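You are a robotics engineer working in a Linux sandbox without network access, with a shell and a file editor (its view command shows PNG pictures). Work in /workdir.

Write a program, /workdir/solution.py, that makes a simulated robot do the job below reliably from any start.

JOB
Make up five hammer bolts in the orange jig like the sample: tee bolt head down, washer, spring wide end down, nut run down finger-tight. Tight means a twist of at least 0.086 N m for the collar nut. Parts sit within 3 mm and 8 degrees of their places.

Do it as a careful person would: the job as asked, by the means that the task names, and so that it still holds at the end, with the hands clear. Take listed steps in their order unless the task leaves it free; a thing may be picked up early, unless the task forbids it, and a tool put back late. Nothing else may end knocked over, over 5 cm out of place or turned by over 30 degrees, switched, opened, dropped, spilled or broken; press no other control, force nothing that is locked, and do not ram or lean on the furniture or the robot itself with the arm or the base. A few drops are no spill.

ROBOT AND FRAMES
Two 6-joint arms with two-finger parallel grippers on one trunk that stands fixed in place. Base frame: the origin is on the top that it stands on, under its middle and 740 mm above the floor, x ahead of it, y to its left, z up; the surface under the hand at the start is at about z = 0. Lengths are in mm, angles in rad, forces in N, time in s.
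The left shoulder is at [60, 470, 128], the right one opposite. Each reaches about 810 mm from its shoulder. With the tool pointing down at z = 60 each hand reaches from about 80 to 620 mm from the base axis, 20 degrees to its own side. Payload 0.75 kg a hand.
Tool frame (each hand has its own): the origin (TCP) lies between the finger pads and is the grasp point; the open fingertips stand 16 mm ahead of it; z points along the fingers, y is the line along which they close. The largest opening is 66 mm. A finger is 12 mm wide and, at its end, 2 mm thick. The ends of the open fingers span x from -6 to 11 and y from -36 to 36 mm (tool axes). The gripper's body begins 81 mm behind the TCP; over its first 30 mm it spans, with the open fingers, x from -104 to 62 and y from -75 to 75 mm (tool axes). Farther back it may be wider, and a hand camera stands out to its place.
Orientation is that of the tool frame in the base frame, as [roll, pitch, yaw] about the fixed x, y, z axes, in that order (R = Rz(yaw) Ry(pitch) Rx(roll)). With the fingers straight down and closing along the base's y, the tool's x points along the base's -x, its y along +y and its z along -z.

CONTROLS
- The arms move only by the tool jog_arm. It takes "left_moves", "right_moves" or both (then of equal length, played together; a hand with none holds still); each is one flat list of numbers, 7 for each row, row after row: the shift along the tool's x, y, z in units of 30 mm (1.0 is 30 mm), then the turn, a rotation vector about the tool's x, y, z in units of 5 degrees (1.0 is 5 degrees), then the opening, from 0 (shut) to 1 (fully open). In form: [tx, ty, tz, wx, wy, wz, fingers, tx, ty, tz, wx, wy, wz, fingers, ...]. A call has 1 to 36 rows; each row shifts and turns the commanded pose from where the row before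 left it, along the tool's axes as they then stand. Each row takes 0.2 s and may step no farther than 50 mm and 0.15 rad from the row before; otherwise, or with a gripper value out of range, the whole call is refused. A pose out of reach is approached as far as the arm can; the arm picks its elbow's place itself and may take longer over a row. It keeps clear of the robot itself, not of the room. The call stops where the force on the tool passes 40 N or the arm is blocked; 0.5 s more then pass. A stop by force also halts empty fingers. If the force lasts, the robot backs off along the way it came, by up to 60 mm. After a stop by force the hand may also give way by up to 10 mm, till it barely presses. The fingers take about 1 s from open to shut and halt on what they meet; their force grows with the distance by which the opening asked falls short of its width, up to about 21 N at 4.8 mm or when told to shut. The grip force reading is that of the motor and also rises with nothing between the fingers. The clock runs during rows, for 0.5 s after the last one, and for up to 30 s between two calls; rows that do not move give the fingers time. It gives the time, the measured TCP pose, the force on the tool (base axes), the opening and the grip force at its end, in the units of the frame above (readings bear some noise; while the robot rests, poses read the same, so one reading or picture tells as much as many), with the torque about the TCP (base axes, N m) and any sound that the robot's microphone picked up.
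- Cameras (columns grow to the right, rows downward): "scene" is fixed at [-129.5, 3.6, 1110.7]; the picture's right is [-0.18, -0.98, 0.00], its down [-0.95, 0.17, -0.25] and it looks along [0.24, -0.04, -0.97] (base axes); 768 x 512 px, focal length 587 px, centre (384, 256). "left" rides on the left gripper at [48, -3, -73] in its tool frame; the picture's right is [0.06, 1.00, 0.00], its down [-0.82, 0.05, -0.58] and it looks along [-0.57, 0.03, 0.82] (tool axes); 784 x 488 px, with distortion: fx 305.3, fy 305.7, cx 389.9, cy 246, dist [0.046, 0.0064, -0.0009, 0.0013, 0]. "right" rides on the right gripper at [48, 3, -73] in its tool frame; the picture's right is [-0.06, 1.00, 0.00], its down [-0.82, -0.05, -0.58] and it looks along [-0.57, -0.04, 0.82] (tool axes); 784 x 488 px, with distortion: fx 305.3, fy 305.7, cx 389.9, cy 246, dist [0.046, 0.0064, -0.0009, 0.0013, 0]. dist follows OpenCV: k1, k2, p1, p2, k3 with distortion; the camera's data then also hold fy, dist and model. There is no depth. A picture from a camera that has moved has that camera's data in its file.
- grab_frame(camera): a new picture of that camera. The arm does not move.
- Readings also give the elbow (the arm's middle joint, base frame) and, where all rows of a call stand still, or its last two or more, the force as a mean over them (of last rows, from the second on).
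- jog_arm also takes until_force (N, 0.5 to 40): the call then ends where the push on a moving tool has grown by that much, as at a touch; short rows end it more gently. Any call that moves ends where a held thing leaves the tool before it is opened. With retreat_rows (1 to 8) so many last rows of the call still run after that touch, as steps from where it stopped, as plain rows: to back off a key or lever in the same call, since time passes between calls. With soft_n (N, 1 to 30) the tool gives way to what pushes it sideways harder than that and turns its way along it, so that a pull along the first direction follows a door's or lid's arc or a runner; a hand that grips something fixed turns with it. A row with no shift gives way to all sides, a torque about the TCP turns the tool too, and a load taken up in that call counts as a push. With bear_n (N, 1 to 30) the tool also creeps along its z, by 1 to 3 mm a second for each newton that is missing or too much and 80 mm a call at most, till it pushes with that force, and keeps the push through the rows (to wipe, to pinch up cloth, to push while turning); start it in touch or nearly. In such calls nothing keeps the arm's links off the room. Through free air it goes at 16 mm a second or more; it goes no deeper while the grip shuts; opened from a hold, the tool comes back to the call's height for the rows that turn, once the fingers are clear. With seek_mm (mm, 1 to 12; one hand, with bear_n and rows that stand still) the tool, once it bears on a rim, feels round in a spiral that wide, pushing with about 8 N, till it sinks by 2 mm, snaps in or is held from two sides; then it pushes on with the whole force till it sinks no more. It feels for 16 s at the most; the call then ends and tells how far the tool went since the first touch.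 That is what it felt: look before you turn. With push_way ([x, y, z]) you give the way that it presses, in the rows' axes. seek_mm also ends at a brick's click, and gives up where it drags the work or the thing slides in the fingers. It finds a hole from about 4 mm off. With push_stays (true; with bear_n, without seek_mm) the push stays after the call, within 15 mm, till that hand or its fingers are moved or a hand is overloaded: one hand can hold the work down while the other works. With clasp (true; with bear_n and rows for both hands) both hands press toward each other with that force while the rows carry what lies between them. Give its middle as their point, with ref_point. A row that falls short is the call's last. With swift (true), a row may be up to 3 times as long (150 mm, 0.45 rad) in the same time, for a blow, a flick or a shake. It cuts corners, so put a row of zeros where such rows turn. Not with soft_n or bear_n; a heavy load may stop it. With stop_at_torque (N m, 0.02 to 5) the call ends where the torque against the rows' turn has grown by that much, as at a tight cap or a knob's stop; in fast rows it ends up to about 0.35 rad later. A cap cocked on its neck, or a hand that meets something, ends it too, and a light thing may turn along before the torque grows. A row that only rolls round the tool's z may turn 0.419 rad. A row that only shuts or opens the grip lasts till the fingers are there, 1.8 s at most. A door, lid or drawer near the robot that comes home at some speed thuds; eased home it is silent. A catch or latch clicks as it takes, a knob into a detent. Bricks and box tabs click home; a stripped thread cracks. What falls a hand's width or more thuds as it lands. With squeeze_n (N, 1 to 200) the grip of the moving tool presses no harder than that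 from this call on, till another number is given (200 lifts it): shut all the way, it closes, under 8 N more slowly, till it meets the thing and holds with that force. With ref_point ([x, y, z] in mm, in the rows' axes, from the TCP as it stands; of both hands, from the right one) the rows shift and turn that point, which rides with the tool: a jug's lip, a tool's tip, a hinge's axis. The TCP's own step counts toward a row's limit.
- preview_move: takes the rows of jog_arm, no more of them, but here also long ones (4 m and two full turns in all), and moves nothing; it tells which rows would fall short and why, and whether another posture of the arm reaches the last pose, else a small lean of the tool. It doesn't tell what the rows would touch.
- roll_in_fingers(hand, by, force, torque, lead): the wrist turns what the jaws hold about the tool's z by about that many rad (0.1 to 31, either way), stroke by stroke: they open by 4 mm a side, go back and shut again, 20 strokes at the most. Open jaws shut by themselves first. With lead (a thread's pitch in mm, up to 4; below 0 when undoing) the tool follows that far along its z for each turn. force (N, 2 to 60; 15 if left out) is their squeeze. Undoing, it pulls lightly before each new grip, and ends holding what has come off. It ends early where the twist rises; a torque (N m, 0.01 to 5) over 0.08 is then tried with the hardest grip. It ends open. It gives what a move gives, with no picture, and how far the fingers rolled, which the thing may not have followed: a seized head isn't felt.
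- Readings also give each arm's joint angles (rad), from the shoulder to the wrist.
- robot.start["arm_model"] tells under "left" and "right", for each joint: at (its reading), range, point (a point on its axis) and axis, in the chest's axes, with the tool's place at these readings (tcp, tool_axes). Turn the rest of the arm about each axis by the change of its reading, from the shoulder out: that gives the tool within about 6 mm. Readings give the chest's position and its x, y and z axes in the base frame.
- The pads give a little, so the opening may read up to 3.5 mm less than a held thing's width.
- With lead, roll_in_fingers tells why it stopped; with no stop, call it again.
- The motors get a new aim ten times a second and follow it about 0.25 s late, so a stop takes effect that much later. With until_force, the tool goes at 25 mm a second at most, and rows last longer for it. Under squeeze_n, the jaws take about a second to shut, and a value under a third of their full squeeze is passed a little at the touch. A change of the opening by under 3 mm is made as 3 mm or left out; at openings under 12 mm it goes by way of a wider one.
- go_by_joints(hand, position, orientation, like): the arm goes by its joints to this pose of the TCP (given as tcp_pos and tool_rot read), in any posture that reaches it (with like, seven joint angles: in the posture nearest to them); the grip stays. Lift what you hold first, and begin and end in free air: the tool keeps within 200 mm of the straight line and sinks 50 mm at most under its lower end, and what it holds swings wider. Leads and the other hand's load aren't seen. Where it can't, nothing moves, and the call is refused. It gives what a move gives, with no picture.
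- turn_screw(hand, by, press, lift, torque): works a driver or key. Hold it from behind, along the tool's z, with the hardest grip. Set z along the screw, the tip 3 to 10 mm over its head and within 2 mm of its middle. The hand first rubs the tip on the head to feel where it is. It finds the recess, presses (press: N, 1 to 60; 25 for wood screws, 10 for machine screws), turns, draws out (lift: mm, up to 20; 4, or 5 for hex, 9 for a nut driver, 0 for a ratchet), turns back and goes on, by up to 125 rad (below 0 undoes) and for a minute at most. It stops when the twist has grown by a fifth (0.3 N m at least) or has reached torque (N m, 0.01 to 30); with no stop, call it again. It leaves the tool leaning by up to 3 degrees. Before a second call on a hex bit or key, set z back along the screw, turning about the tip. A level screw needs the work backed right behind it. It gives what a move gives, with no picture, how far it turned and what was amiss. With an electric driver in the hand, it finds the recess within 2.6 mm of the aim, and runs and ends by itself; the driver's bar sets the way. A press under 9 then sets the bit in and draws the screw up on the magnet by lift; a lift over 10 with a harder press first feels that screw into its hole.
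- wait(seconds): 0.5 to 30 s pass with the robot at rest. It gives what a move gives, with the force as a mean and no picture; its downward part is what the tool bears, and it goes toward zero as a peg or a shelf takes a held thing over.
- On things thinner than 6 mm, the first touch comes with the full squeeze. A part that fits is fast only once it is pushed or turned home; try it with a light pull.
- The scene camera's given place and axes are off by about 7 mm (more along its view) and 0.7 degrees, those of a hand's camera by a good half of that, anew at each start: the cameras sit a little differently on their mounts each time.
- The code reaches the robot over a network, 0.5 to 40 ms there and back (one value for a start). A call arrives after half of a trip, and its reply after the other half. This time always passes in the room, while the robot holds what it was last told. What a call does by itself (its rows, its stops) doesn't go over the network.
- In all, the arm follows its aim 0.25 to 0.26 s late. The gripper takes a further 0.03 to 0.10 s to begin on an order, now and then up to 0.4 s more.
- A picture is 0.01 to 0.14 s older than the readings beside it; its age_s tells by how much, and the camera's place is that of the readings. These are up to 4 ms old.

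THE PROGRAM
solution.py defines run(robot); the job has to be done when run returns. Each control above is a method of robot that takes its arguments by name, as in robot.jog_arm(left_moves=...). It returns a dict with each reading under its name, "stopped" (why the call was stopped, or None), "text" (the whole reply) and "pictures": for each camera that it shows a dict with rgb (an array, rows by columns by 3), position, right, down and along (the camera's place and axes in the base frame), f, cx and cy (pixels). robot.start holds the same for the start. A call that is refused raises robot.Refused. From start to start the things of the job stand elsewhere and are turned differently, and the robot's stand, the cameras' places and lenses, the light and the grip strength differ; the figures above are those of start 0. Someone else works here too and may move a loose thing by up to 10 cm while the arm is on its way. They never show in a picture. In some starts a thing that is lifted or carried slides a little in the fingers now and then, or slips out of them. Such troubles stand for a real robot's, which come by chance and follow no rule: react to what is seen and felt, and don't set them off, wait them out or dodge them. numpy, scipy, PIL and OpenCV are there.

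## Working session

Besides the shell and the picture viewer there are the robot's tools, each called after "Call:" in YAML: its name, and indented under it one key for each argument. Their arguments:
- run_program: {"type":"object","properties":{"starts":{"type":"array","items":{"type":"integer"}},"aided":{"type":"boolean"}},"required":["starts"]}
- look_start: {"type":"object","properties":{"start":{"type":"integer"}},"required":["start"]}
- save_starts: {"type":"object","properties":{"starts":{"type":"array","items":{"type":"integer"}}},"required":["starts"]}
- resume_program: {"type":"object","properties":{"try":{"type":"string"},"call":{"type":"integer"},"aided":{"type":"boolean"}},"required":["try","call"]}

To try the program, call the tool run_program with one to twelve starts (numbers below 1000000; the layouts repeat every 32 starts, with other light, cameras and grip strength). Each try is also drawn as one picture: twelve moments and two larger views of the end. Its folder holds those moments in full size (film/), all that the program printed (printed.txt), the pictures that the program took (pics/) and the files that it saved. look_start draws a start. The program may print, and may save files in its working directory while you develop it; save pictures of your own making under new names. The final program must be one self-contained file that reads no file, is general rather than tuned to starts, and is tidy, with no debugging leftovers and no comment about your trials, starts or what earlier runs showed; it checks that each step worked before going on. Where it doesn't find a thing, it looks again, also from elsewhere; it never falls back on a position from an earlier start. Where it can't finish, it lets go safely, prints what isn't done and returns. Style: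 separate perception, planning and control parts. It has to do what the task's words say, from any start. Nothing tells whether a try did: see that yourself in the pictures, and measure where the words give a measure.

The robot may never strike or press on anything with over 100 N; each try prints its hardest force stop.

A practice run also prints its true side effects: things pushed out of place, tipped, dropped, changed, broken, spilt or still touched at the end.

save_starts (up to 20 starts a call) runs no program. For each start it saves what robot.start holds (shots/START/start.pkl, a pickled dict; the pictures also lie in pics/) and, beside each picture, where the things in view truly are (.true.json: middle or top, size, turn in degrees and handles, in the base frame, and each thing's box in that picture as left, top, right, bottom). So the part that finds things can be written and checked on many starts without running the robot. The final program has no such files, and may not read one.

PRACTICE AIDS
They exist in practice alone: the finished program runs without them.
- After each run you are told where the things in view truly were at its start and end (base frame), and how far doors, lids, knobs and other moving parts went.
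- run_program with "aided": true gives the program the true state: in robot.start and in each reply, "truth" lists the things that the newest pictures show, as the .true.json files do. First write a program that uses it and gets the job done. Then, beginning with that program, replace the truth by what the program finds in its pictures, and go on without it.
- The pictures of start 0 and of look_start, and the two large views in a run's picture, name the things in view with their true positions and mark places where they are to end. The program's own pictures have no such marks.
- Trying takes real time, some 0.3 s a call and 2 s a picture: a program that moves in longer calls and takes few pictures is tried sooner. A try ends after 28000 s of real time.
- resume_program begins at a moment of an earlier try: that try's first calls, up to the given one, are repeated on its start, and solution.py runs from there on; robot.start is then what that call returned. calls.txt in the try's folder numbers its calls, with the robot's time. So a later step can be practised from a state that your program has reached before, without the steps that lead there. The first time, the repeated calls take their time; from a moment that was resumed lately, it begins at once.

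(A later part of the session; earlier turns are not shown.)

```bash
cd /workdir; cat src/h_handling.py src/i_job.py
```

```text
# =============================================================================
# Control: handling the parts
# =============================================================================

GENTLY = {"until_force": 25}
OFF_CENTRE = {BOLT: 3.0, WASHER: 2.0, SPRING: 1.7}
LEAD = 1.75
STROKE = 5 * np.pi / 3
NUT_PERCH = BOLT_TIP - 3.2
NUT_GRIP = FINGERTIP + 4.8
NUT_OPENING = 31.0
FINGER_TIGHT = 0.2


class Hands(Bench):
    """Takes parts up, sets them down and runs nuts down, and checks each of these steps."""

    def sight_loose(self, view, part):
        """Brings a loose part up to date by a close picture, or strikes it off."""
        self.loose.remove(part)
        found = identify(view, view.project(part.middle), self.fixtures)[0]
        note("loose", found.kind.name, found.score, found.middle - part.middle, found.floor, found.tilt / DEGREE)
        if found.score < CLEAR:
            raise (Lost if part.score > CLEAR else Setback)(f"a {part.kind.name} is not where it was seen")
        self.loose = [other for other in self.loose if length(other.middle - found.middle) > 15] + [found]
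        return found

    def sight_neighbours(self, view, part):
        """Adds the parts that have newly turned up beside this one. Returns whether there are any."""
        found = find_parts([view], self.fixtures, known=self.loose,
                           allowed=lambda place: length(place - part.middle) < 85 and self.may_hold_parts(place))
        found = [other for other in found if other.score > CLEAR]
        note("neighbours", *[(p.kind.name, p.middle.round(), round(p.score, 2)) for p in found]) if found else None
        self.loose += found
        return bool(found)

    def sight_held(self, arm, view):
        found = find_held(view, arm.held)
        note("held", found.score, difference(found.pose, arm.held.pose) * [1, 1, 1, 57, 57, 57])
        if found.score < 0.3:
            raise Setback(f"the {found.kind.name} is not seen as it was gripped")
        arm.held = found

    def close_on(self, arm, part):
        """Shuts the fingers on a part that lies between them."""
        if not -4.5 < arm.set_opening(0) - part.width < 1.5:
            raise Lost(f"the fingers did not close on the {part.kind.name}")
        held = part.at(inverse(arm.pose) @ part.pose)
        arm.held, arm.grip_gap = held.at(shifted(held.pose, -held.middle[1] * Y)), arm.gap

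    def let_go(self, arm):
        """Opens the fingers. Returns the part where it was let go."""
        part, arm.held = arm.held.at(arm.pose @ arm.held.pose), None
        arm.set_opening(min(FULL_OPENING, arm.gap + SLACK))
        return part

    def rise(self, arm):
        """Lifts the hand to where it can move off; straight up as far as the arm reaches."""
        top = above(arm.pose, arm.held)
        if joints_at(arm.model, top, WRIST_REACH) is None:
            top = self.space(arm).raised(arm.pose, top[2, 3])
        if top is None or arm.go(top):
            raise Setback(f"the {arm.side} hand does not come up")

    def take(self, arm, move):
        """Picks the part up. Returns False if things lie otherwise than planned."""
        self.use(arm)
        arm.opening = FULL_OPENING
        arm.failed_at.append(move.grasp)
        arm.travel(above(move.grasp), self.blocks(arm))
        arm.failed_at.pop()
        view = arm.look("hover")
        known = self.sight_loose(view, move.part)
        move = move.adapted(known)
        if self.sight_neighbours(view, known) or move is None:
            return False
        arm.failed_at.append(move.grasp)
        arm.opening = known.width + SLACK
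        stop = arm.go(shifted(move.grasp, 4 * Z), **GENTLY)
        if stop or not arm.settle(move.grasp, upright=0.8) and arm.distance(move.grasp) > 3.5:
            raise Lost(f"the hand does not get down to a {known.kind.name}")
        view = arm.look("low")
        part = fitted([view], known.kind, known.pose)
        note("low", part.score, part.middle - known.middle, difference(move.grasp, arm.pose)[:3])
        move = move.adapted(part)
        if part.score < 0.5 * known.score or move is None:
            raise Lost(f"the {part.kind.name} has gone from between the fingers")
        part.imprint = Imprint(view, part)
        arm.settle(move.grasp, across=1.0 if part.kind is NUT else 1.6, upright=1.5)
        self.close_on(arm, part)
        self.loose.remove(known)
        arm.failed_at.pop()
        self.rise(arm)
        return True

    def stand_aside(self, arm, release):
        """Sets the held part down on the table, and looks how it has come to rest."""
        spot = carry(release, arm.held.middle) * [1, 1, 0]
        arm.travel(above(release, arm.held), self.blocks(arm))
        arm.go(shifted(release, 16 * Z))
        found = find_held(arm.look("aside"), arm.held)
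        note("held", found.score, difference(found.pose, arm.held.pose) * [1, 1, 1, 57, 57, 57])
        arm.held = found if found.score > FAINT else arm.held
        release = lowered(arm.held, release[:3, :3], spot)
        if not arm.go(shifted(release, 3 * Z), pace=6, **GENTLY):
            arm.press(release, 2)
        part = self.let_go(arm)
        self.loose.append(part)
        self.rise(arm)
        self.sight_loose(arm.look("stood"), part)

    def line_up(self, arm, release, index):
        """Brings the held part just over the mouth of a pocket, or the tip of the bolt in it.

        Returns the tool's pose that seats it."""
        kind = arm.held.kind
        height = (JIG_TOP if kind is BOLT else BOLT_TIP) + 3.5 - kind.seat
        if kind is BOLT:
            arm.go(shifted(release, (height + 10) * Z))
        self.sight_jig(arm, view := arm.look("over"))
        self.sight_held(arm, view)
        release = seated(arm.held, release[:3, :3], POCKETS[index])
        askew = arm.held.at(release @ arm.held.pose).tilt > 5 * DEGREE or lean_of(release) > 0.45
        if askew or kind is NUT and length(arm.held.middle[:2]) > 2.2:
            raise Setback(f"the {kind.name} has slid in the fingers")
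        entry = shifted(release, height * Z)
        arm.go(entry)
        arm.settle(entry, upright=1.5, tries=8)
        note("entry", difference(arm.pose, entry)[:3])
        if length(difference(arm.pose, entry)[:2]) > 1.8:
            raise Setback(f"the {kind.name} does not come over its place")
        self.unsure.add(index)
        return release

    def lower_into_seat(self, arm, release):
        """Lowers the held part until it rests in its seat, or the fingertips are just over the jig."""
        drop = JIG_TOP + 1.5 - lowest(release, FINGERTIPS)
        release = shifted(release, max(0.0, drop) * Z)
        stop = arm.go(shifted(release, 2.5 * Z), pace=6, **GENTLY)
        if not stop:
            arm.settle(shifted(release, 2 * Z), across=0.8, upright=2.0, tries=3)
            stop = arm.press(release, 2.5 if drop < -2.5 else 0.0)
        note("down", difference(arm.pose, release)[:3], stop)
        if stop or arm.pose[2, 3] - release[2, 3] > 4.5:
            raise Setback(f"the {arm.held.kind.name} does not go down")

    def put_on(self, arm, release, index):
        """Puts the held bolt into a pocket, or the held washer or spring over the bolt there."""
        kind, pocket = arm.held.kind, POCKETS[index]
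        arm.travel(above(release, arm.held), self.blocks(arm))
        release = self.line_up(arm, release, index)
        for again in (True, True, True, False):
            self.lower_into_seat(arm, release)
            part = self.let_go(arm)
            part = find_seated(arm.look("seated"), part, pocket)
            off = (part.pose[:3, 3] - pocket) * [1, 1, 0]
            note("seated", part.score, off)
            if part.score < (0.3 if kind is SPRING else 0.38) or length(off) > (3 if kind is BOLT else 5.5):
                raise Lost(f"the {kind.name} is not seen in its seat")
            if length(off) < OFF_CENTRE[kind] or not again:
                break
            arm.settle(shifted(release, off + max(0.0, JIG_TOP + 0.5 - lowest(release, FINGERTIPS)) * Z), across=1.2)
            self.close_on(arm, part)
            release = seated(arm.held, release[:3, :3], pocket)
        self.rise(arm)
        self.stacks[index].append(part)
        self.unsure.discard(index)

    def start_nut(self, arm, release, index):
        """Sets the held nut on the bolt's tip, with the wrist wound back for a whole stroke."""
        arm.travel(above(release, arm.held), self.blocks(arm))
        arm.roll(-STROKE / 2 - arm.joints[5])
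        arm.check_grip()
        release = self.line_up(arm, frame(rotation=upright(heading_of(arm.pose))), index)
        arm.go(shifted(release, (NUT_PERCH - 1.5 - NUT.seat) * Z), pace=3)
        self.sight_held(arm, arm.look("pressed"))
        nut = arm.held.at(arm.pose @ arm.held.pose)
        note("pressed", nut.pose[:3, 3] - POCKETS[index], nut.tilt / DEGREE)
        if nut.pose[2, 3] > BOLT_TIP - 0.5 or nut.tilt > 6 * DEGREE:
            raise Setback("the nut does not sink on to the bolt's tip")
        arm.held = None
        self.stacks[index].append(nut)

    def grip_nut(self, arm, nut, pocket):
        """Winds the open hand back and shuts it on two flats of a nut that is on its bolt."""
        back = -STROKE / 2 - arm.joints[5]
        arm.roll(back + wrapped(heading_of(arm.pose) - back - bearing(nut.pose[:3, 0]), NUT.period))
        arm.settle(frame(pocket + (nut.pose[2, 3] + NUT_GRIP) * Z, upright(heading_of(arm.pose))), upright=0.9)
        if not -3 < arm.set_opening(0) - nut.width < 3:
            raise Setback("the fingers did not close on the nut's flats")

    def turn_nut(self, arm, pace):
        """One stroke. Returns how far the hand turned, and whether the nut is tight."""
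        begin, gap = arm.joints[5], arm.gap
        stop = arm.roll(min(STROKE, arm.chain.limits[5, 1] - 0.3 - begin), pace, stop_at_torque=0.08)
        note("stroke", arm.joints[5] - begin, arm.twist, arm.gap - gap, arm.pose[2, 3], stop and "stop")
        for _ in range(10 if stop or arm.twist > 0.12 else 0):
            if arm.twist > FINGER_TIGHT and arm.rest().twist > FINGER_TIGHT or arm.gap > gap + 0.7:
                return arm.joints[5] - begin, True
            arm.roll(0.03 if arm.twist > 0.1 else 0.05)
            note("step", arm.joints[5] - begin, arm.twist, arm.gap - gap)
        return arm.joints[5] - begin, False

    def run_down(self, arm, index):
        """Turns the nut that is in the fingers down, stroke by stroke, until it is finger-tight."""
        pocket, stack = POCKETS[index], self.stacks[index]
        for _ in range(14):
            height = min(stack[-1].pose[2, 3], NUT_PERCH)
            turned, tight = self.turn_nut(arm, 0.4 if height > NUT.seat + 3.5 else 0.18)
            arm.set_opening(NUT_OPENING)
            height = max(NUT.seat, height - turned / (2 * np.pi) * LEAD)
            nut = find_stacked(arm.look("turned"), NUT, pocket, [height])
            off = nut.pose[:3, 3] - pocket - NUT.seat * Z
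            note("nut", nut.score, off, height - NUT.seat, nut.tilt / DEGREE, wrapped(bearing(nut.pose[:3, 0]) - heading_of(arm.pose), NUT.period) / DEGREE, tight)
            if nut.score < 0.3 or length(off[:2]) > 3:
                raise Lost("the nut is not seen on its bolt")
            stack[-1] = nut.at(frame(pocket + (height + nut.pose[2, 3]) / 2 * Z, nut.pose[:3, :3]))
            if tight and abs(off[2]) < 2:
                self.rise(arm)
                self.tight.add(index)
                self.unsure.discard(index)
                return
            if tight:
                break
            self.grip_nut(arm, stack[-1], pocket)
        raise Setback("the nut does not run down to the spring")

    def return_to_nut(self, arm, index):
        """Takes hold of a nut that has been left loose on its bolt."""
        pocket, nut = POCKETS[index], self.stacks[index][-1]
        grasp = frame(pocket + (nut.pose[2, 3] + NUT_GRIP) * Z, upright(bearing(pocket - arm.model.shoulder)))
        self.use(arm)
        self.unsure.add(index)
        arm.opening = NUT_OPENING
        arm.travel(above(grasp), self.blocks(arm))
        arm.go(grasp, **GENTLY)
        self.grip_nut(arm, nut, pocket)


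# =============================================================================
# The job
# =============================================================================

PATIENCE = 12


class Job(Hands):
    """Decides which part goes where next, and gets over setbacks."""

    def wanting(self, kind):
        """The pockets in which a part of this kind comes next."""
        return [index for index, stack in enumerate(self.stacks) if len(stack) == KINDS.index(kind)]

    def untightened(self):
        return [index for index, stack in enumerate(self.stacks) if len(stack) == len(KINDS) and index not in self.tight]

    def progress(self):
        return sum(len(stack) for stack in self.stacks) + len(self.tight)

    def candidates(self, kind):
        parts = sorted((part for part in self.loose if part.kind is kind), key=merit, reverse=True)
        return parts[:len(self.wanting(kind))]

    def plan(self, arm, part, releases):
        ground = max([0.0] + [top for top in (RACK_PLATE, JIG_TOP) if part.floor > top - 3])
        return plan_move(Space(arm.model, self.obstacles(part)), part, ground, releases, arm.allows)

    def direct(self, parts):
        """An arm, a move and a pocket that bring one of the parts straight to its seat, or None."""
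        for part in parts:
            for arm in self.nearest_arms(part.middle) if part.upright else []:
                for index in sorted(self.wanting(part.kind), key=lambda i: length(POCKETS[i] - arm.model.shoulder)):
                    move = self.plan(arm, part, lambda held: onto_pocket(held, POCKETS[index]))
                    if move:
                        return arm, move, index
        return None

    def spots(self, part):
        obstacles = self.obstacles(part) + [self.fixtures.jig]
        return free_spots([arm.model for arm in self.arms], obstacles, part.middle)

    def relay(self, parts):
        """An arm and a move that stand one of the parts where it can be taken better, or None."""
        for part in parts:
            for spot in self.spots(part):
                if part.upright and length((spot - part.middle)[:2]) < 30:
                    continue
                for arm in self.nearest_arms(part.middle):
                    move = self.plan(arm, part, lambda held: onto_table(held, spot))
                    if move:
                        return arm, move
        return None

    def advance(self, kind):
        """Brings one part of this kind to its seat, or nearer to it."""
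        parts = self.candidates(kind)
        parts = [part for part in parts if part.score > CLEAR] or parts
        if kind is NUT and self.untightened():
            index = self.untightened()[0]
            arm = self.nearest_arms(POCKETS[index])[0]
            self.return_to_nut(arm, index)
            self.run_down(arm, index)
        elif plan := self.direct(parts):
            arm, move, index = plan
            note("DIRECT", kind.name, arm.side, move.part.middle, index, lean_of(move.grasp) / DEGREE)
            if self.take(arm, move):
                if kind is NUT:
                    self.start_nut(arm, move.release, index)
                    self.run_down(arm, index)
                else:
                    self.put_on(arm, move.release, index)
        elif plan := self.relay(parts):
            arm, move = plan
            note("RELAY", kind.name, arm.side, move.part.middle, move.release[:3, 3], lean_of(move.grasp) / DEGREE)
            if self.take(arm, move):
                self.stand_aside(arm, move.release)
        else:
            for arm in self.arms:
                arm.failed_at.clear()
            raise Lost(f"no {kind.name} is in sight and in reach")

    def free_hand(self):
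        """Lifts the hand out, and stands on the table what it still holds."""
        arm = self.active
        if not arm.held and arm.opening == 0:
            arm.set_opening(min(FULL_OPENING, arm.gap + SLACK))
        self.rise(arm)
        arm.restart()
        if arm.held:
            space = Space(arm.model, self.obstacles())
            options = [(cost + strain(arm.model, release), release)
                       for spot in self.spots(arm.held.at(arm.pose @ arm.held.pose))
                       for cost, release in onto_table(arm.held, spot)]
            options.sort(key=lambda option: option[0])
            release = next((pose for _, pose in options if approachable(space, pose, arm.gap + SLACK, 5, arm.held)), None)
            if release is None:
                raise Setback(f"there is no room to set the {arm.held.kind.name} down")
            self.stand_aside(arm, release)

    def take_stock(self):
        """Looks again at whatever a setback has put in doubt."""
        for index in sorted(self.unsure):
            self.inspect(index)
        if self.stale:
            self.survey()

    def work(self):
        self.calibrate()
        fruitless, best, upset = dict.fromkeys(KINDS, 0), 0, False
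        while True:
            try:
                if upset:
                    self.free_hand()
                upset = False
                self.take_stock()
                kinds = [kind for kind in KINDS if fruitless[kind] < PATIENCE
                         and (self.wanting(kind) or kind is NUT and self.untightened())]
                if not kinds:
                    return
                fruitless[kinds[0]] += 1
                self.advance(kinds[0])
                if self.progress() > best:
                    best, fruitless[kinds[0]] = self.progress(), 0
            except Setback as setback:
                print(f"Setback: {setback}.")
                self.stale |= isinstance(setback, Lost)
                self.setbacks += 1
                upset = True
                if self.setbacks > 40:
                    return

    def report(self):
        for index, stack in enumerate(self.stacks):
            if len(stack) < len(KINDS):
                print(f"Not done: pocket {index + 1} lacks its {', '.join(kind.name for kind in KINDS[len(stack):])}.")
            elif index not in self.tight:
                print(f"Not done: the nut in pocket {index + 1} is not tight.")
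        if len(self.tight) == len(POCKETS):
            print("All five hammer bolts are made up.")


def run(robot):
    job = Job(robot)
    try:
        job.work()
        job.park(job.active)
    except Setback as setback:
        print(f"Giving up: {setback}.")
    job.report()
```

```bash
cd /workdir; cat src/a_geometry.py src/e_planning.py src/e_zmoves.py
```

```text
import copy
import itertools
import re
from dataclasses import dataclass, field, replace
from functools import cached_property

import cv2
import numpy as np
from scipy.spatial.transform import Rotation

# =============================================================================
# Geometry
# =============================================================================

X, Y, Z = np.eye(3)
POINTING_DOWN = np.diag([-1.0, 1.0, -1.0])
DEGREE = np.pi / 180
POSE_STEPS = np.array([0.01] * 3 + [1e-4] * 3)


def turn(vector):
    return cv2.Rodrigues(np.array(vector, float))[0]


def turn_vector(rotation):
    return Rotation.from_matrix(rotation).as_rotvec()


def frame(position=(0, 0, 0), rotation=np.eye(3)):
    pose = np.eye(4)
    pose[:3, :3], pose[:3, 3] = rotation, position
    return pose


def frame_of_axes(position, axes):
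    return frame(position, Rotation.from_matrix(np.transpose(axes)).as_matrix())


def inverse(pose):
    return frame(-pose[:3, 3] @ pose[:3, :3], pose[:3, :3].T)


def carry(pose, points):
    return np.asarray(points, float) @ pose[:3, :3].T + pose[:3, 3]


def shifted(pose, shift):
    return frame(pose[:3, 3] + shift, pose[:3, :3])


def nudged(pose, step):
    """The pose shifted by step[:3] and turned about its own origin by step[3:]."""
    return frame(pose[:3, 3] + step[:3], turn(step[3:]) @ pose[:3, :3])


def difference(pose, other):
    """The step that nudges the other pose into this one."""
    return np.r_[pose[:3, 3] - other[:3, 3], turn_vector(pose[:3, :3] @ other[:3, :3].T)]


def length(vectors):
    return np.linalg.norm(vectors, axis=-1)


def unit(vectors):
    return vectors / np.maximum(length(vectors), 1e-9)[..., None]


def wrapped(angle, period=2 * np.pi):
    return (angle + period / 2) % period - period / 2


def bearing(vector):
    return np.arctan2(vector[1], vector[0])


def toward(angle):
    return np.array([np.cos(angle), np.sin(angle), 0.0])


def slopes(function, x, steps):
    """The value of a function and its Jacobian by finite differences."""
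    value = function(x)
    return value, np.array([(function(x + d) - value) / d.sum() for d in np.diag(steps)]).T


class Chain:
    """The kinematics of one arm as its motors read them, in the base frame."""

    MOVING = [0, 1, 3, 4, 5, 6]

    def __init__(self, description, chest):
        self.home = np.array(description["at"])[self.MOVING]
        self.limits = np.array(description["range"])[self.MOVING]
        self.points = np.array(description["point"])[self.MOVING] + chest
        self.axes = unit(np.array(description["axis"])[self.MOVING])
        self.tool = frame_of_axes(np.add(description["tcp"], chest), description["tool_axes"])
        self.shoulder = self.points[1]

    def forward(self, joints):
        """The tool's pose and its Jacobian."""
        pose, axes, points = np.eye(4), np.empty((6, 3)), np.empty((6, 3))
        for i, angle in enumerate(joints - self.home):
            axes[i], points[i] = pose[:3, :3] @ self.axes[i], carry(pose, self.points[i])
            rotation = turn(self.axes[i] * angle)
            pose = pose @ frame(self.points[i] - rotation @ self.points[i], rotation)
        pose = pose @ self.tool
        return pose, np.vstack([np.cross(axes, pose[:3, 3] - points).T, axes.T])

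    def pose(self, joints):
        return self.forward(joints)[0]

    def elbow(self, joints):
        point = self.points[2]
        for i in (1, 0):
            point = self.points[i] + turn(self.axes[i] * (joints[i] - self.home[i])) @ (point - self.points[i])
        return point

    def solve(self, pose, seed):
        """The joint angles near the seed that give the pose, or None."""
        joints = np.array(seed, float)
        for _ in range(30):
            reached, jacobian = self.forward(joints)
            step = np.linalg.lstsq(jacobian, difference(pose, reached), rcond=None)[0]
            joints += step * min(1.0, 0.5 / max(abs(step).max(), 1e-9))
            if abs(step).max() < 1e-5:
                return joints
        return None

    def sharpen(self, joints, pose):
        """Combines the rounded joint readings with the finer reading of the tool's pose."""
        reached, jacobian = self.forward(joints)
        weights = np.array([1 / 0.07] * 3 + [2000] * 3)
        system = np.vstack([jacobian * weights[:, None], np.eye(6) * 2000])
        wanted = np.r_[difference(pose, reached) * weights, np.zeros(6)]
        return joints + np.linalg.lstsq(system, wanted, rcond=None)[0]


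# =============================================================================
# Planning: reach, clearance and paths
# =============================================================================

FULL_OPENING = 66.0
FINGERTIP = 16.0
WRIST_BEHIND = 200.0
WRIST_REACH = 598.0
EASY_REACH = 582.0
ELBOW_OUTWARD = 36.0
HAND_OUTWARD = 105.0
SIGHT_LINE = np.array([-np.sin(9 * DEGREE), 0, np.cos(9 * DEGREE)])


def upright(heading):
    """The tool's rotation with the fingers down and the camera looking toward the heading."""
    return turn(heading * Z) @ POINTING_DOWN


def elbow_room(chain, joints):
    """How much farther the elbow may swing out; a wall stands beside the robot's left foot."""
    return abs(chain.shoulder[1]) + ELBOW_OUTWARD - chain.elbow(joints)[1]


def joints_at(model, pose, reach=EASY_REACH):
    """The joint angles for a world pose in the elbow-up posture, or None."""
    chain = model.chain
    wrist = carry(inverse(model.base) @ pose, -WRIST_BEHIND * Z) - chain.shoulder
    if not 130 < length(wrist) < reach:
        return None
    waist, fold = bearing(wrist), 2 * np.arccos(length(wrist) / (WRIST_REACH + 10))
    shoulder, elbow = np.arctan2(length(wrist[:2]), wrist[2]) - fold / 2 - 0.2, fold + 0.2
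    roll = wrapped(bearing(-pose[:3, 0] @ model.base[:3, :3]) - waist)
    sense = np.sign(chain.axes[0, 2])
    seed = np.array([sense * waist, shoulder, elbow, 0, np.pi - shoulder - elbow, -sense * roll])
    joints = model.joints_for(pose, seed)
    if joints is None:
        return None
    joints[5] = wrapped(joints[5])
    inside = (joints > chain.limits[:, 0] + 0.05).all() and (joints < chain.limits[:, 1] - 0.05).all()
    tucked = elbow_room(chain, joints) > (0 if reach == EASY_REACH else -12)
    return joints if inside and tucked and abs(joints[3]) < 1.3 and joints[4] > 0.25 else None


def joint_path(model, start, pose, pace):
    """Joint angles, row by row, that swing the tool round the shoulder to the pose, or None."""
    goal = joints_at(model, pose, WRIST_REACH)
    if goal is None:
        return None
    ends = np.array([model.tool(start)[:3, 3], pose[:3, 3]]) - model.shoulder
    radii, angles = length(ends[:, :2]), np.unwrap(np.arctan2(ends[:, 1], ends[:, 0]))
    way = length([np.diff(radii)[0], radii.max() * np.diff(angles)[0], np.diff(ends[:, 2])[0]])
    twist = abs(goal - start)[[0, 3, 5]].sum() + abs((goal - start)[[1, 2, 4]].sum())
    count = int(np.ceil(1.3 * max(way / pace, twist / 0.11, 0.1)))
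    path = []
    for share in np.arange(1, count + 1) / count:
        share -= 0.3 * np.sin(2 * np.pi * share) / (2 * np.pi)
        mix = np.array([1 - share, share])
        seed = mix @ [start, goal]
        position = model.shoulder + mix @ radii * toward(mix @ angles) + mix @ ends[:, 2] * Z
        joints = model.joints_for(frame(position, model.tool(seed)[:3, :3]), seed)
        path.append(seed if joints is None else joints)
    return path


def finger_balls(opening):
    rows = []
    for up, thick in ((0, 3), (8, 6), (18, 10), (30, 15), (42, 20), (55, 28), (70, 42)):
        across = np.linspace(-6 - 0.15 * up, 9 + 0.22 * up, 3)
        rows += [[x, side * (opening / 2 + y), FINGERTIP - up, up / 14]
                 for x in across for y in (0, thick) for side in (-1, 1)]
    return np.array(rows)


def body_balls():
    grid = list(itertools.product(np.linspace(-98, 56, 8), np.linspace(-69, 69, 7)))
    rim = [(x, y) for x, y in grid if x in (-98, 56) or abs(y) == 69]
    camera = [[x, y, -68, 10] for x in (40, 58) for y in (-16, 16)]
    return np.array([[x, y, -84, 9] for x, y in grid] + [[x, y, -150, 9] for x, y in rim] + camera)


def hand_balls(opening, held=None):
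    """Balls (x, y, z, radius) in the tool frame that outline the hand and what it holds."""
    balls = [finger_balls(opening), body_balls()]
    if held is not None:
        corners = carry(held.pose, held.kind.shape.corners[::2])
        balls.append(np.c_[corners, np.zeros(len(corners))])
    return np.vstack(balls)


def robot_blocks(models):
    """The camera mast and the arms' feet."""
    mast = np.mean([model.base[:3, 3] for model in models], axis=0)
    blocks = [post(mast, 55, 80), post(mast - 10 * X, 36, 1000)]
    for model in models:
        blocks += [post(model.shoulder, 108, 20), post(model.shoulder, 68, 85), post(model.shoulder, 48, 200),
                   post(model.shoulder - 130 * X, 70, 75)]
    return blocks


class Space:
    """The free space among a set of obstacles, for one arm."""

    def __init__(self, model, blocks):
        self.model, self.blocks = model, np.array(blocks)

    def clearance(self, pose, balls):
        """How far the balls stay from the obstacles and from the side of the bench."""
        points = carry(pose, balls[:, :3])
        extents = points @ FACES.T
        near = self.blocks[(extents.min(0) - self.blocks).max(1) < 45]
        apart = (extents[:, None] - near).max(2).min(1, initial=45)
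        sideways = abs(carry(inverse(self.model.base), points)[:, 1]) - abs(self.model.chain.shoulder[1])
        return (np.minimum(apart, HAND_OUTWARD - sideways) - balls[:, 3]).min()

    def admits(self, pose, balls, margin):
        above_table = (carry(pose, balls[:, :3])[:, 2] - balls[:, 3]).min()
        return min(above_table, self.clearance(pose, balls)) >= margin and joints_at(self.model, pose) is not None

    def raised(self, pose, height):
        """The pose at that height, moved toward or from the shoulder until the arm can take it."""
        outward = unit((pose[:3, 3] - self.model.shoulder) * [1, 1, 0])
        for shift in sorted(range(-120, 161, 20), key=abs):
            moved = shifted(pose, shift * outward + max(0.0, height - pose[2, 3]) * Z)
            if joints_at(self.model, moved) is not None:
                return moved
        return None

    def route(self, start, goal, balls, pace):
        """The joint path to the goal at the lowest height that is clear, or None."""
        begin = self.model.tool(start)
        margin = min(12.0, self.clearance(begin, balls) - 1.5, self.clearance(goal, balls) - 1.5)
        outward = unit((begin[:3, 3] + goal[:3, 3] - 2 * self.model.shoulder) * [1, 1, 0])
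        between = frame(self.model.shoulder * [1, 1, 0] + 330 * outward, upright(bearing(outward)))
        for detour, height in itertools.product((False, True), (0, 95, 120, 150, 185, 230)):
            stops = [begin, between, goal] if detour else [begin, goal]
            stops = [self.raised(stop, height) for stop in stops if stop[2, 3] < height - 5] + [goal]
            path = self.through(start, stops, pace)
            if path and all(self.passes(joints, balls, margin) for joints in path):
                return path
        return None

    def through(self, start, stops, pace):
        path = [start]
        for stop in stops:
            leg = None if stop is None else joint_path(self.model, path[-1], stop, pace)
            if leg is None:
                return None
            path += leg + leg[-1:]
        return path[1:-1]

    def passes(self, joints, balls, margin):
        tucked = elbow_room(self.model.chain, joints) > -15
        return tucked and self.clearance(self.model.tool(joints), balls) >= margin

    def viewpoint(self, target, distance, rotation):
        """A tool pose that has the target in the picture's free strip, leaning if it must, or None."""
        across = np.cross(unit((target - self.model.shoulder) * [1, 1, 0]), Z)
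        aim = self.model.seat[:3, 3] + distance * SIGHT_LINE
        for lean in (0, 0.12, -0.12, 0.25, -0.25, 0.38, -0.38, 0.5, -0.5, 0.62, 0.75):
            leaned = turn(lean * across) @ rotation
            pose = frame(target - leaned @ aim, leaned)
            if self.admits(pose, hand_balls(FULL_OPENING), 12):
                return pose
        return None


# =============================================================================
# Planning: how to take a part and how to set it down
# =============================================================================

PAD_MIDDLE = 2.0
SLACK = 16.0
BOLT_TIP = BOLT.seat + BOLT.height
CRUISE = BOLT_TIP + 12
FINGERTIPS = finger_balls(0)[:12]
ALL_ROUND = np.arange(12) * np.pi / 6
LEANS = np.array([0, 8, -8, 16, -16, 25, -25, 35, -35, 45, -45, 55, -55]) * DEGREE


@dataclass
class Move:
    """A part, and the tool's poses when it takes it and when it lets it go."""

    part: Part
    grasp: np.ndarray
    release: np.ndarray

    @property
    def held(self):
        """The part in the tool frame."""
        return self.part.at(inverse(self.grasp) @ self.part.pose)

    def adapted(self, part):
        """The same move for the part as it has been seen since, or None if that differs too much."""
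        old, shift = self.part, part.middle - self.part.middle
        axis, period = (2, 2 * np.pi) if old.lying else (0, old.kind.period if old.kind in (BOLT, NUT) else 1e-9)
        swing = wrapped(bearing(part.pose[:3, axis]) - bearing(old.pose[:3, axis]), period)
        if part.kind is not old.kind or abs(part.tilt - old.tilt) > 0.3 or length(shift) > 7 or abs(swing) > 0.55:
            return None
        return Move(part, frame(part.middle, turn(swing * Z)) @ shifted(self.grasp, -old.middle), self.release)


def lean_of(pose):
    return np.arccos(np.clip(-pose[2, 2], -1, 1))


def lowest(pose, balls):
    return (carry(pose, balls[:, :3])[:, 2] - balls[:, 3]).min()


def above(pose, held=None):
    """The pose straight over this one from which the hand can move off."""
    return shifted(pose, max(20.0, CRUISE - lowest(pose, hand_balls(0, held))) * Z)


def leaning(heading, lean):
    return turn(heading * Z) @ turn(lean * Y) @ POINTING_DOWN


def heading_of(pose):
    return bearing(np.cross(pose[:3, 1], Z))


def grasps(part, ground):
    """The tool's poses with the pads well on the part and the fingertips clear of the ground."""
    kind = part.kind
    if part.lying:
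        headings = bearing(part.pose[:3, 2]) + np.array([0, np.pi])
    else:
        headings = bearing(part.pose[:3, 0]) + (ALL_ROUND[::2] if kind is NUT else ALL_ROUND)
    for heading, lean in itertools.product(headings, LEANS):
        rotation = leaning(heading, lean)
        pad = [0.0 if kind is NUT else PAD_MIDDLE, 0, FINGERTIP - kind.bite]
        pose = frame(carry(part.pose, part.grip * Z) - rotation @ pad, rotation)
        yield shifted(pose, max(0.0, ground + 0.4 - lowest(pose, FINGERTIPS)) * Z)


def standing_lean(held):
    """The tool's lean at which the held part stands upright."""
    return np.arctan2(held.pose[0, 2], -held.pose[2, 2])


def seated(held, rotation, pocket):
    """The tool's pose at which the held part sits over the pocket, with about that rotation."""
    if held.kind is not NUT:
        axis = rotation @ held.pose[:3, 2]
        rotation = turn(np.cross(axis, Z)) @ rotation
    if held.kind is BOLT:
        rotation = turn(wrapped(np.pi / 2 - bearing(rotation @ held.pose[:3, 0]), np.pi) * Z) @ rotation
    return frame(pocket + held.kind.seat * Z - rotation @ held.pose[:3, 3], rotation)


def onto_pocket(held, pocket):
    """The tool's poses that seat an upright part over the pocket."""
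    lean = standing_lean(held)
    if abs(lean) < (0.03 if held.kind is NUT else 0.3):
        for heading in (0, np.pi) if held.kind is BOLT else ALL_ROUND:
            yield 0.0, seated(held, leaning(heading, lean), pocket)


def lowered(held, rotation, spot):
    """The tool's pose that has the held part over the spot and as low as the hand allows."""
    pose = frame(spot - rotation @ held.middle, rotation)
    balls = hand_balls(0)
    low = min(carry(pose @ held.pose, held.kind.shape.corners)[:, 2].min(),
              lowest(pose, FINGERTIPS), lowest(pose, balls[len(FINGERTIPS):]) - 4)
    return shifted(pose, (0.5 - low) * Z)


def onto_table(held, spot):
    """The tool's poses that stand the part on the spot, or bring it nearer to standing; with costs."""
    standing = standing_lean(held)
    tilts = [(0, 0), (held.kind.rights_from, 6)] + [(95 * DEGREE, 30)] * int(abs(standing) > 2)
    for tilt, cost in tilts if abs(standing) > 0.9 else tilts[:1]:
        lean = standing - np.sign(standing) * tilt
        if abs(lean) < LEANS.max() + 0.02:
            pose = lowered(held, leaning(0, lean), 0 * Z)
            fall = Part(held.kind, pose @ held.pose).floor
            for heading in ALL_ROUND:
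                yield cost + fall / 2, frame(spot, turn(heading * Z)) @ pose


def strain(model, pose):
    """How awkward a pose is for the arm: leaning, and looking back at the shoulder."""
    twist = wrapped(heading_of(pose) - bearing(pose[:3, 3] - model.shoulder))
    return (lean_of(pose) / (12 * DEGREE)) ** 2 + (twist / (100 * DEGREE)) ** 2


def approachable(space, pose, opening, margin, held):
    """Whether the hand can come straight down to the pose and go straight up from it."""
    balls, top = hand_balls(opening), above(pose, held)
    return (joints_at(space.model, top) is not None and joints_at(space.model, pose) is not None
            and lowest(pose, balls[len(FINGERTIPS):]) > 2
            and all(space.clearance(shifted(pose, rise * Z), balls) >= margin
                    for rise in np.linspace(0, top[2, 3] - pose[2, 3], 4)))


def plan_move(space, part, ground, releases, allowed):
    """The easiest move that takes the part and lets it go at one of releases(held), or None.

    The arm has the last word on each pose by allowed(pose)."""
    options = []
    for grasp in grasps(part, ground):
        if joints_at(space.model, grasp) is not None:
            options += [(cost + strain(space.model, grasp) + strain(space.model, release), Move(part, grasp, release))
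                        for cost, release in releases(Move(part, grasp, grasp).held)]
    options.sort(key=lambda option: option[0])
    known = {}

    def works(pose, margin, held):
        key = (margin, np.round(pose * [50, 50, 50, 0.5]).astype(int).tobytes())
        if key not in known:
            known[key] = approachable(space, pose, part.width + SLACK, margin, held) and allowed(pose)
        return known[key]

    for margin, (_, move) in itertools.product((7.0, 2.0), options):
        if works(move.release, margin, move.held) and works(move.grasp, margin, move.held):
            return move
    return None


def free_spots(models, obstacles, near):
    """Free places on the table, first those that lie nearest to both arms and to a place."""
    grid = np.stack(np.meshgrid(np.arange(-240, 150, 20.0), np.arange(-400, 400, 25.0), [0]), -1).reshape(-1, 3)
    room = np.min([outside(obstacle, grid) for obstacle in obstacles], axis=0)
    reach = np.max([length((grid - model.shoulder)[:, :2]) for model in models], axis=0)
    cost = reach + 0.05 * length(grid - near) - np.minimum(room, 75)
    chosen = []
    for spot in grid[np.argsort(cost)][room[np.argsort(cost)] > 45]:
        if all(length(spot - other) > 45 for other in chosen):
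            chosen.append(spot)
    return chosen[:10]
```

```bash
cd /workdir; cat src/d_shapes.py src/d_zparts.py
```

```text
# =============================================================================
# Perception: the shapes of the parts
#
# A part's frame lies in the middle of its underside, z along its axis.
# =============================================================================

EDGE_SPACING = 2.0
FINE_BITS = 4


def ring(radius, height):
    return circle(radius, height, int(2 * np.pi * radius / EDGE_SPACING))


def line(start, end):
    return segment(start, end, max(1, round(length(np.subtract(end, start)) / EDGE_SPACING)))


class Prism:
    """A convex piece of a part, with an outline that runs counter-clockwise."""

    def __init__(self, outline, low, high):
        self.low, self.high = low, high
        self.outline = np.array(outline, float)
        sides = unit(np.roll(self.outline, -1, 0) - self.outline)
        outward = np.c_[sides[:, 1], -sides[:, 0], np.zeros(len(sides))]
        self.normals = np.vstack([outward, Z, -Z])
        self.offsets = np.r_[(outward[:, :2] * self.outline).sum(1), high, -low]
        self.sharp = self.outline[(sides * np.roll(sides, 1, 0)).sum(1) < 0.7]
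        self.corners = np.vstack([np.c_[self.outline, np.full(len(sides), z)] for z in (low, high)])

    @cached_property
    def fixed_edges(self):
        rims = [line([*a, z], [*b, z]) for z in (self.low, self.high)
                for a, b in zip(self.outline, np.roll(self.outline, -1, 0))]
        return joined(rims + [line([*a, self.low], [*a, self.high]) for a in self.sharp])

    def edges(self, eye):
        return self.fixed_edges

    def hides(self, points, eye):
        room = self.offsets - 0.1 - points @ self.normals.T
        rate = (eye - points) @ self.normals.T + 1e-9
        enters = np.where(rate < 0, room / rate, 0).max(1)
        leaves = np.where(rate > 0, room / rate, 1).min(1)
        return np.maximum(enters, 0) < leaves


class Cylinder(Prism):
    def __init__(self, radius, low, high):
        super().__init__(circle(radius, 0, 20)[0][:, :2], low, high)
        self.radius = radius

    @cached_property
    def fixed_edges(self):
        return joined(ring(self.radius, z) for z in (self.low, self.high))

    def edges(self, eye):
        half = np.arccos(min(1.0, self.radius / max(length(eye[:2]), 1e-6)))
        feet = [self.radius * toward(bearing(eye) + angle) for angle in (half, -half)]
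        return joined([self.fixed_edges] + [line(p + self.low * Z, p + self.high * Z) for p in feet])


class Solid:
    """A part made of convex pieces, with marks such as the rims of a bore."""

    def __init__(self, pieces, marks, hole=None):
        self.pieces, self.marks, self.hole = pieces, joined(marks), hole
        self.corners = np.vstack([piece.corners for piece in pieces])

    def edges(self, eye):
        points, tangents = joined([piece.edges(eye) for piece in self.pieces] + [self.marks])
        seen = ~np.any([piece.hides(points, eye) for piece in self.pieces], axis=0)
        return points[seen], tangents[seen]

    def paint(self, canvas, project):
        for piece in self.pieces:
            cv2.fillConvexPoly(canvas, cv2.convexHull(project(piece.corners)), 1, shift=FINE_BITS)
        if self.hole is not None:
            cv2.fillPoly(canvas, [project(self.hole)], 0, shift=FINE_BITS)


class Coil:
    """A conical spring whose wire lies flat for half a turn at either end."""

    def __init__(self, wide, narrow, height, wire, turns):
        self.wire = wire
        wound = np.linspace(0, turns, int(24 * turns))
        radii, angles = np.linspace(wide, narrow, len(wound)), 2 * np.pi * wound
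        heights = np.interp(wound, [0.5, turns - 0.5], [wire, height - wire])
        self.points = np.c_[radii * np.cos(angles), radii * np.sin(angles), heights]
        self.tangents = unit(np.gradient(self.points, axis=0))
        self.corners = np.vstack([circle(wide + wire, 0, 20)[0], circle(narrow + wire, height, 20)[0]])
        self.pieces = [self]

    def edges(self, eye):
        aside = self.wire * unit(np.cross(self.tangents, eye - self.points))
        return np.vstack([self.points + aside, self.points - aside]), np.vstack([self.tangents] * 2)

    def paint(self, canvas, project):
        scale = length(np.ptp(project(self.corners), axis=0)) / 2 ** FINE_BITS / 50
        cv2.polylines(canvas, [project(self.points)], False, 1, max(1, round(2.2 * self.wire * scale)), shift=FINE_BITS)


def tee_head(half_length, half_width, rounding):
    angles = np.linspace(0, np.pi / 2, 5)
    arc = np.c_[np.cos(angles), np.sin(angles)] * rounding + [half_length - rounding, half_width - rounding]
    half = np.vstack([[half_length, -half_width], arc])
    return np.vstack([half, -half])


@dataclass(frozen=True, eq=False)
class Kind:
    """A kind of part.

    rests: the tilts of its axis at which it can lie still, upright first.
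    period: the turn about its axis after which it looks the same, 0 if it is round.
    rights_from: a tilt from which it falls back on its underside.
    seat: the height of its underside in the finished hammer bolt.
    grips: the height on its axis where it is gripped and its width there, upright and otherwise.
    bite: how far the fingertips reach past that height."""

    name: str
    shape: object
    height: float
    rests: tuple
    period: float
    rights_from: float
    seat: float
    grips: tuple
    bite: float

    def resting(self, tilt, heading, place):
        """Its pose when it rests so tilted, with its middle over a place on a support."""
        rotation = turn(heading * Z) @ turn(tilt * X)
        middle = rotation @ (self.height / 2 * Z)
        lowest = (self.shape.corners @ rotation[2]).min()
        return frame(place - [middle[0], middle[1], lowest], rotation)


BOLT = Kind("bolt", Solid([Prism(tee_head(17, 6, 4), 0, 10.3), Cylinder(5.75, 10.3, 51.6)], [ring(4.9, 52)]),
            height=52, rests=(0, 90 * DEGREE), period=np.pi, rights_from=4 * DEGREE,
            seat=POCKET_FLOOR, grips=((43, 12), (40, 12)), bite=9)
WASHER = Kind("washer", Solid([Cylinder(17.9, 0, 4)], [ring(8.45, 4)], hole=ring(8.45, 4)[0]),
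              height=4, rests=(0,), period=0, rights_from=0,
              seat=JIG_TOP, grips=((2, 36), (2, 36)), bite=5)
SPRING = Kind("spring", Coil(15.1, 10.8, 24, 0.95, 4.75),
              height=24, rests=(0, 99 * DEGREE, np.pi), period=2 * np.pi, rights_from=28 * DEGREE,
              seat=JIG_TOP + 4, grips=((9, 30), (9, 30)), bite=3)
HEXAGON = [10.3 * toward(corner * np.pi / 3)[:2] for corner in range(6)]
NUT = Kind("nut", Solid([Cylinder(12.9, 0, 3.2), Prism(HEXAGON, 3.2, 12.6)], [ring(5.45, 12.6), ring(5.45, 0)]),
           height=13, rests=(0, 110 * DEGREE, np.pi), period=np.pi / 3, rights_from=35 * DEGREE,
           seat=JIG_TOP + 28, grips=((8, 18), (2.5, 26)), bite=3.5)
KINDS = (BOLT, WASHER, SPRING, NUT)


@dataclass(eq=False)
class Part:
    kind: Kind
    pose: np.ndarray
    score: float = 0.0
    imprint: object = None

    def at(self, pose):
        return replace(self, pose=pose)

    @property
    def middle(self):
        return carry(self.pose, self.kind.height / 2 * Z)

    @property
    def tilt(self):
        return np.arccos(np.clip(self.pose[2, 2], -1, 1))

    @property
    def upright(self):
        return self.tilt < 0.5

    @property
    def lying(self):
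        return 0.5 <= self.tilt < np.pi - 0.5

    @property
    def grip(self):
        return self.kind.grips[0 if self.upright else 1][0]

    @property
    def width(self):
        return self.kind.grips[0 if self.upright else 1][1]

    @property
    def floor(self):
        return carry(self.pose, self.kind.shape.corners)[:, 2].min()


# =============================================================================
# Perception: finding the parts
# =============================================================================

FAINT, CLEAR, SURE = 0.2, 0.36, 0.5
RESTING = (4, 4, 0.3, 0.01, 0.01, 0.25)
GRIPPED = (1.5, 0.3, 1, 0.005, 0.04, 0.03)
SEATED = (3, 3, 0.03, 0.002, 0.002, 0.1)
STACKED = (3, 3, 1.5, 0.03, 0.03, 0.2)


def match(view, shape, pose, reach):
    """Slides the shape's edges over the picture by up to so many pixels.

    Returns the merit of the best place and the pose that is shifted there, level."""
    points, tangents = shape.edges(carry(inverse(pose), view.eye))
    pixels, normals = view.outline(carry(pose, points), tangents @ pose[:3, :3].T)
    step = max(2, round(reach / 7))
    steps = np.arange(-(reach // step), reach // step + 1) * step
    shifts = np.stack(np.meshgrid(steps, steps), -1).reshape(-1, 1, 2)
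    moved = pixels + shifts
    merit = view.agreement(moved, normals, 0.75 * step) * view.lookup(view.near_metal, moved) - 0.15
    merit = (merit * view.shows(moved)).mean(1)
    middle = carry(pose, points.mean(0))
    best = view.on_level(view.project(middle) + shifts[merit.argmax()], middle[2])[0]
    return merit.max(), shifted(pose, best - middle)


def edge_support(view, shape, pose):
    """How well the shape's edges agree with the picture, and the share of them that is in sight."""
    points, tangents = shape.edges(carry(inverse(pose), view.eye))
    pixels, normals = view.outline(carry(pose, points), tangents @ pose[:3, :3].T)
    shown = view.shows(pixels)
    agreement = view.agreement(pixels, normals, 0.6) * view.lookup(view.near_metal, pixels)
    return max(0.0, agreement[shown].sum()) / max(shown.sum(), 1), shown.mean()


def overlap(view, shape, pose):
    """How well the shape's silhouette coincides with the metal round it, from 0 to 1."""
    outline = view.project(carry(pose, shape.corners))
    border = max(2, round(5 * view.focal[0] / length(pose[:3, 3] - view.eye)))
    low = np.clip(outline.min(0).astype(int) - border, 0, view.size - 1)
    high = np.clip(outline.max(0).astype(int) + border + 1, low + 1, view.size)
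    window = np.s_[low[1]:high[1], low[0]:high[0]]
    canvas = np.zeros(view.free[window].shape, np.uint8)
    shape.paint(canvas, lambda points: np.int32((view.project(carry(pose, points)) - low) * 2 ** FINE_BITS))
    inside, metal = canvas * view.free[window], view.metal[window]
    return (inside * metal).sum() / (np.maximum(inside, metal).sum() + 1)


def likeness(view, shape, pose):
    agreement, shown = edge_support(view, shape, pose)
    return np.sqrt(agreement) * overlap(view, shape, pose) * min(1.0, shown / 0.75)


def fit_shape(views, shape, pose, spread, radii=(4, 2.5, 2)):
    """The pose near the given one that puts the shape's edges on those of the pictures."""
    step = np.zeros(6)
    for radius in radii:
        now, traces = nudged(pose, step), []
        for view in views:
            points, tangents = shape.edges(carry(inverse(now), view.eye))
            pixels, normals = view.outline(carry(now, points), tangents @ now[:3, :3].T)
            edges, seen = view.trace(pixels, normals, radius, any_edge)
            seen &= view.agreement(edges, normals, 0.6) > 0.2
            traces.append((view, points[seen], edges[seen], normals[seen]))

        def misses(x):
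            return np.concatenate([((view.project(carry(nudged(pose, x), points)) - edges) * normals).sum(1)
                                   for view, points, edges, normals in traces])

        step = fit_edges(misses, step, POSE_STEPS, spread, max(radius / 3, 0.8), rounds=2)[0]
    return nudged(pose, step)


def spots(view):
    """The pixels where a patch of metal of about a part's size lies."""
    scale = view.focal[0] / view.eye[2]
    edgy = cv2.dilate(length(view.edge_field(0.6)), np.ones((int(6 * scale) + 1,) * 2)) > 0.5
    metal = cv2.morphologyEx(view.metal, cv2.MORPH_OPEN, np.ones((2, 2))) * edgy
    density = cv2.GaussianBlur(metal, (0, 0), 11 * scale) - 0.7 * cv2.blur(view.metal, (int(70 * scale),) * 2)
    peaks = (density == cv2.dilate(density, np.ones((int(28 * scale),) * 2))) & (density > 0.12)
    peaks = np.argwhere(peaks)[:, ::-1].astype(float)
    return peaks[view.shows(peaks, 10)]


def headings(kind, tilt):
    """The headings worth trying for a part that rests at this tilt."""
    if 0 < tilt < np.pi:
        return np.arange(16) * np.pi / 8
    count = {BOLT: 8, WASHER: 1, SPRING: 8, NUT: 3}[kind]
    return np.arange(count) / count * kind.period


def fitted(views, kind, pose, spread=RESTING):
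    pose = fit_shape(views, kind.shape, pose, spread)
    return Part(kind, pose, likeness(views[-1], kind.shape, pose))


def identify(view, pixel, fixtures, reach=13.0):
    """The parts, of any kind and however they rest, that best explain the picture near the pixel."""
    tries = []
    for kind in KINDS:
        for tilt in kind.rests:
            middle = Part(kind, kind.resting(tilt, 0, 0 * Z)).middle[2]
            for height in fixtures.supports(kind, view.on_level(pixel, middle + RACK_PLATE)[0]):
                place = view.on_level(pixel, middle + height)[0] - middle * Z
                pixels = int(reach * view.focal[0] / (view.eye[2] - middle))
                found = [match(view, kind.shape, kind.resting(tilt, heading, place), pixels)
                         for heading in headings(kind, tilt)]
                found.sort(key=lambda item: -item[0])
                tries += [Part(kind, pose, likeness(view, kind.shape, pose)) for _, pose in found[:2]]
    tries.sort(key=lambda part: -part.score)
    return sorted((fitted([view], part.kind, part.pose) for part in tries[:7]), key=merit, reverse=True)


def confirmed(views, part):
    """The part as fitted to, and rated by, all the pictures that have it in plain sight."""
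    shape = part.kind.shape
    views = [view for view in views if length((part.middle - view.eye)[:2]) < 1.2 * view.eye[2]
             and view.shows(view.project(carry(part.pose, shape.corners))).mean() > 0.8]
    if len(views) < 2:
        return Part(part.kind, part.pose, 0.85 * part.score)
    pose = fit_shape(views, shape, part.pose, RESTING, (3, 2))
    scores = sorted(likeness(view, shape, fit_shape([view], shape, pose, (1, 1, 0.1, 0.01, 0.01, 0.01), (2,)))
                    for view in views)
    return Part(part.kind, pose, np.mean(scores[-max(2, len(scores) - 1):]))


def merit(part):
    """The score, less for a part that does not stand as such parts mostly do."""
    return part.score * (1.0 if part.tilt < 0.3 else 0.85)


def covers(part, view, pixel):
    outline = cv2.convexHull(view.project(carry(part.pose, part.kind.shape.corners)).astype(np.float32))
    return cv2.pointPolygonTest(outline, tuple(pixel), True) > -2


def find_parts(views, fixtures, allowed, known=()):
    """The loose parts, besides the known ones, that the pictures show at allowed places, the surest first."""
    found = []
    for view in views:
        for pixel in spots(view):
            place = view.on_level(pixel, 12)[0]
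            if (not allowed(place) or length((place - view.eye)[:2]) > 1.1 * view.eye[2]
                    or any(covers(part, view, pixel) for part in [*known, *(p for p in found if p.score > SURE)])):
                continue
            tries = [part for part in identify(view, pixel, fixtures) if part.score > FAINT]
            found += sorted((confirmed(views, part) for part in tries[:5]), key=merit)[-1:]
    parts = []
    for part in sorted(found, key=merit, reverse=True):
        if part.score > FAINT and all(length((part.middle - other.middle)[:2]) > 22 for other in [*known, *parts]):
            parts.append(part)
    return parts


class Imprint:
    """The edges that a part shows in one close picture, set back onto its shape."""

    def __init__(self, view, part):
        view = view.seen_from(inverse(part.pose) @ view.pose)
        canvas = np.zeros(view.free.shape, np.uint8)
        part.kind.shape.paint(canvas, lambda points: np.int32(view.project(points) * 2 ** FINE_BITS))
        ridges = cv2.Canny(np.uint8(view.colour.clip(0, 255)), 25, 50, L2gradient=True) > 0
        pixels = np.argwhere(ridges & view.free & (cv2.dilate(canvas, np.ones((5, 5))) > 0))[::2, ::-1]
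        known = part.kind.shape.edges(view.eye)[0]
        depths = length(known - view.eye)[length(pixels[:, None] - view.project(known)).argmin(1)]
        doubled = view.lookup(view.edge_field(0.6), pixels)
        angles = np.arctan2(doubled[:, 1], doubled[:, 0]) / 2
        self.points = view.eye + unit(view.rays(pixels)) * depths[:, None]
        self.tangents = np.c_[-np.sin(angles), np.cos(angles)] @ view.pose[:3, :2].T

    def edges(self, eye):
        return self.points, self.tangents

    def support(self, view, pose, blur):
        pixels, normals = view.outline(carry(pose, self.points), self.tangents @ pose[:3, :3].T)
        shown = view.shows(pixels)
        return view.agreement(pixels, normals, blur)[shown].sum() / max(shown.sum(), 0.7 * len(shown))


def find_again(view, part, others, spread):
    """A part by its imprint: near its last pose, or near one of the others if that fits clearly better."""
    others = sorted(others, key=lambda pose: -part.imprint.support(view, pose, 1.5))
    poses = [fit_shape([view], part.imprint, pose, spread) for pose in [part.pose] + others[:4]]
    scores = np.array([part.imprint.support(view, pose, 0.6) for pose in poses])
    best = np.argmax(scores * [1.1, 1, 1, 1, 1])
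    return replace(part, pose=poses[best], score=scores[best])


def find_held(view, held):
    """The held part in the tool frame, allowing for a slide or a swivel between the pads."""
    pivot = frame([PAD_MIDDLE, 0, FINGERTIP - held.kind.bite])
    slides = [z * Z for z in range(-4, 14)] + [x * X + z * Z for x in (-6, -4, -2, 2, 4, 6) for z in (0, 4)]
    slips = [nudged(pivot, np.r_[slide, swivel * Y]) @ inverse(pivot) @ held.pose
             for slide, swivel in itertools.product(slides, np.arange(-5, 6) * 5 * DEGREE)]
    return find_again(view.seen_from(inverse(view.tool) @ view.pose), held, slips, GRIPPED)


def find_seated(view, part, pocket):
    """A part that has just been let go, supposing that it has come to rest in its seat."""
    seated = frame(pocket + part.kind.seat * Z, turn(np.cross(part.pose[:3, 2], Z)) @ part.pose[:3, :3])
    others = [shifted(seated, [x, y, 0]) for x in range(-4, 5) for y in range(-4, 5)]
    return find_again(view, part.at(seated), others, SEATED)


def find_stacked(view, kind, pocket, heights):
    """The part of this kind that best fits the picture on the pocket's axis, at one of the heights."""
    spins = [np.pi / 2] if kind is BOLT else headings(kind, 0)
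    tries = [match(view, kind.shape, frame(pocket + height * Z, turn(spin * Z)), 6)
             for height in heights for spin in spins]
    tries.sort(key=lambda item: -item[0])
    return max((fitted([view], kind, pose, STACKED) for _, pose in tries[:3]), key=lambda part: part.score)


def read_stack(view, pocket):
    """The parts that a pocket holds, from the bolt up."""
    stack = []
    for kind in KINDS:
        part = find_stacked(view, kind, pocket, kind.seat + np.arange(0, 11 if kind is NUT else 1, 2.5))
        note("stacked", kind.name, part.score, part.pose[:3, 3] - pocket - kind.seat * Z)
        stack.append(part)
    count = max([i + 1 for i, part in enumerate(stack) if part.score > 0.4] + [0])
    return stack[:count]
```

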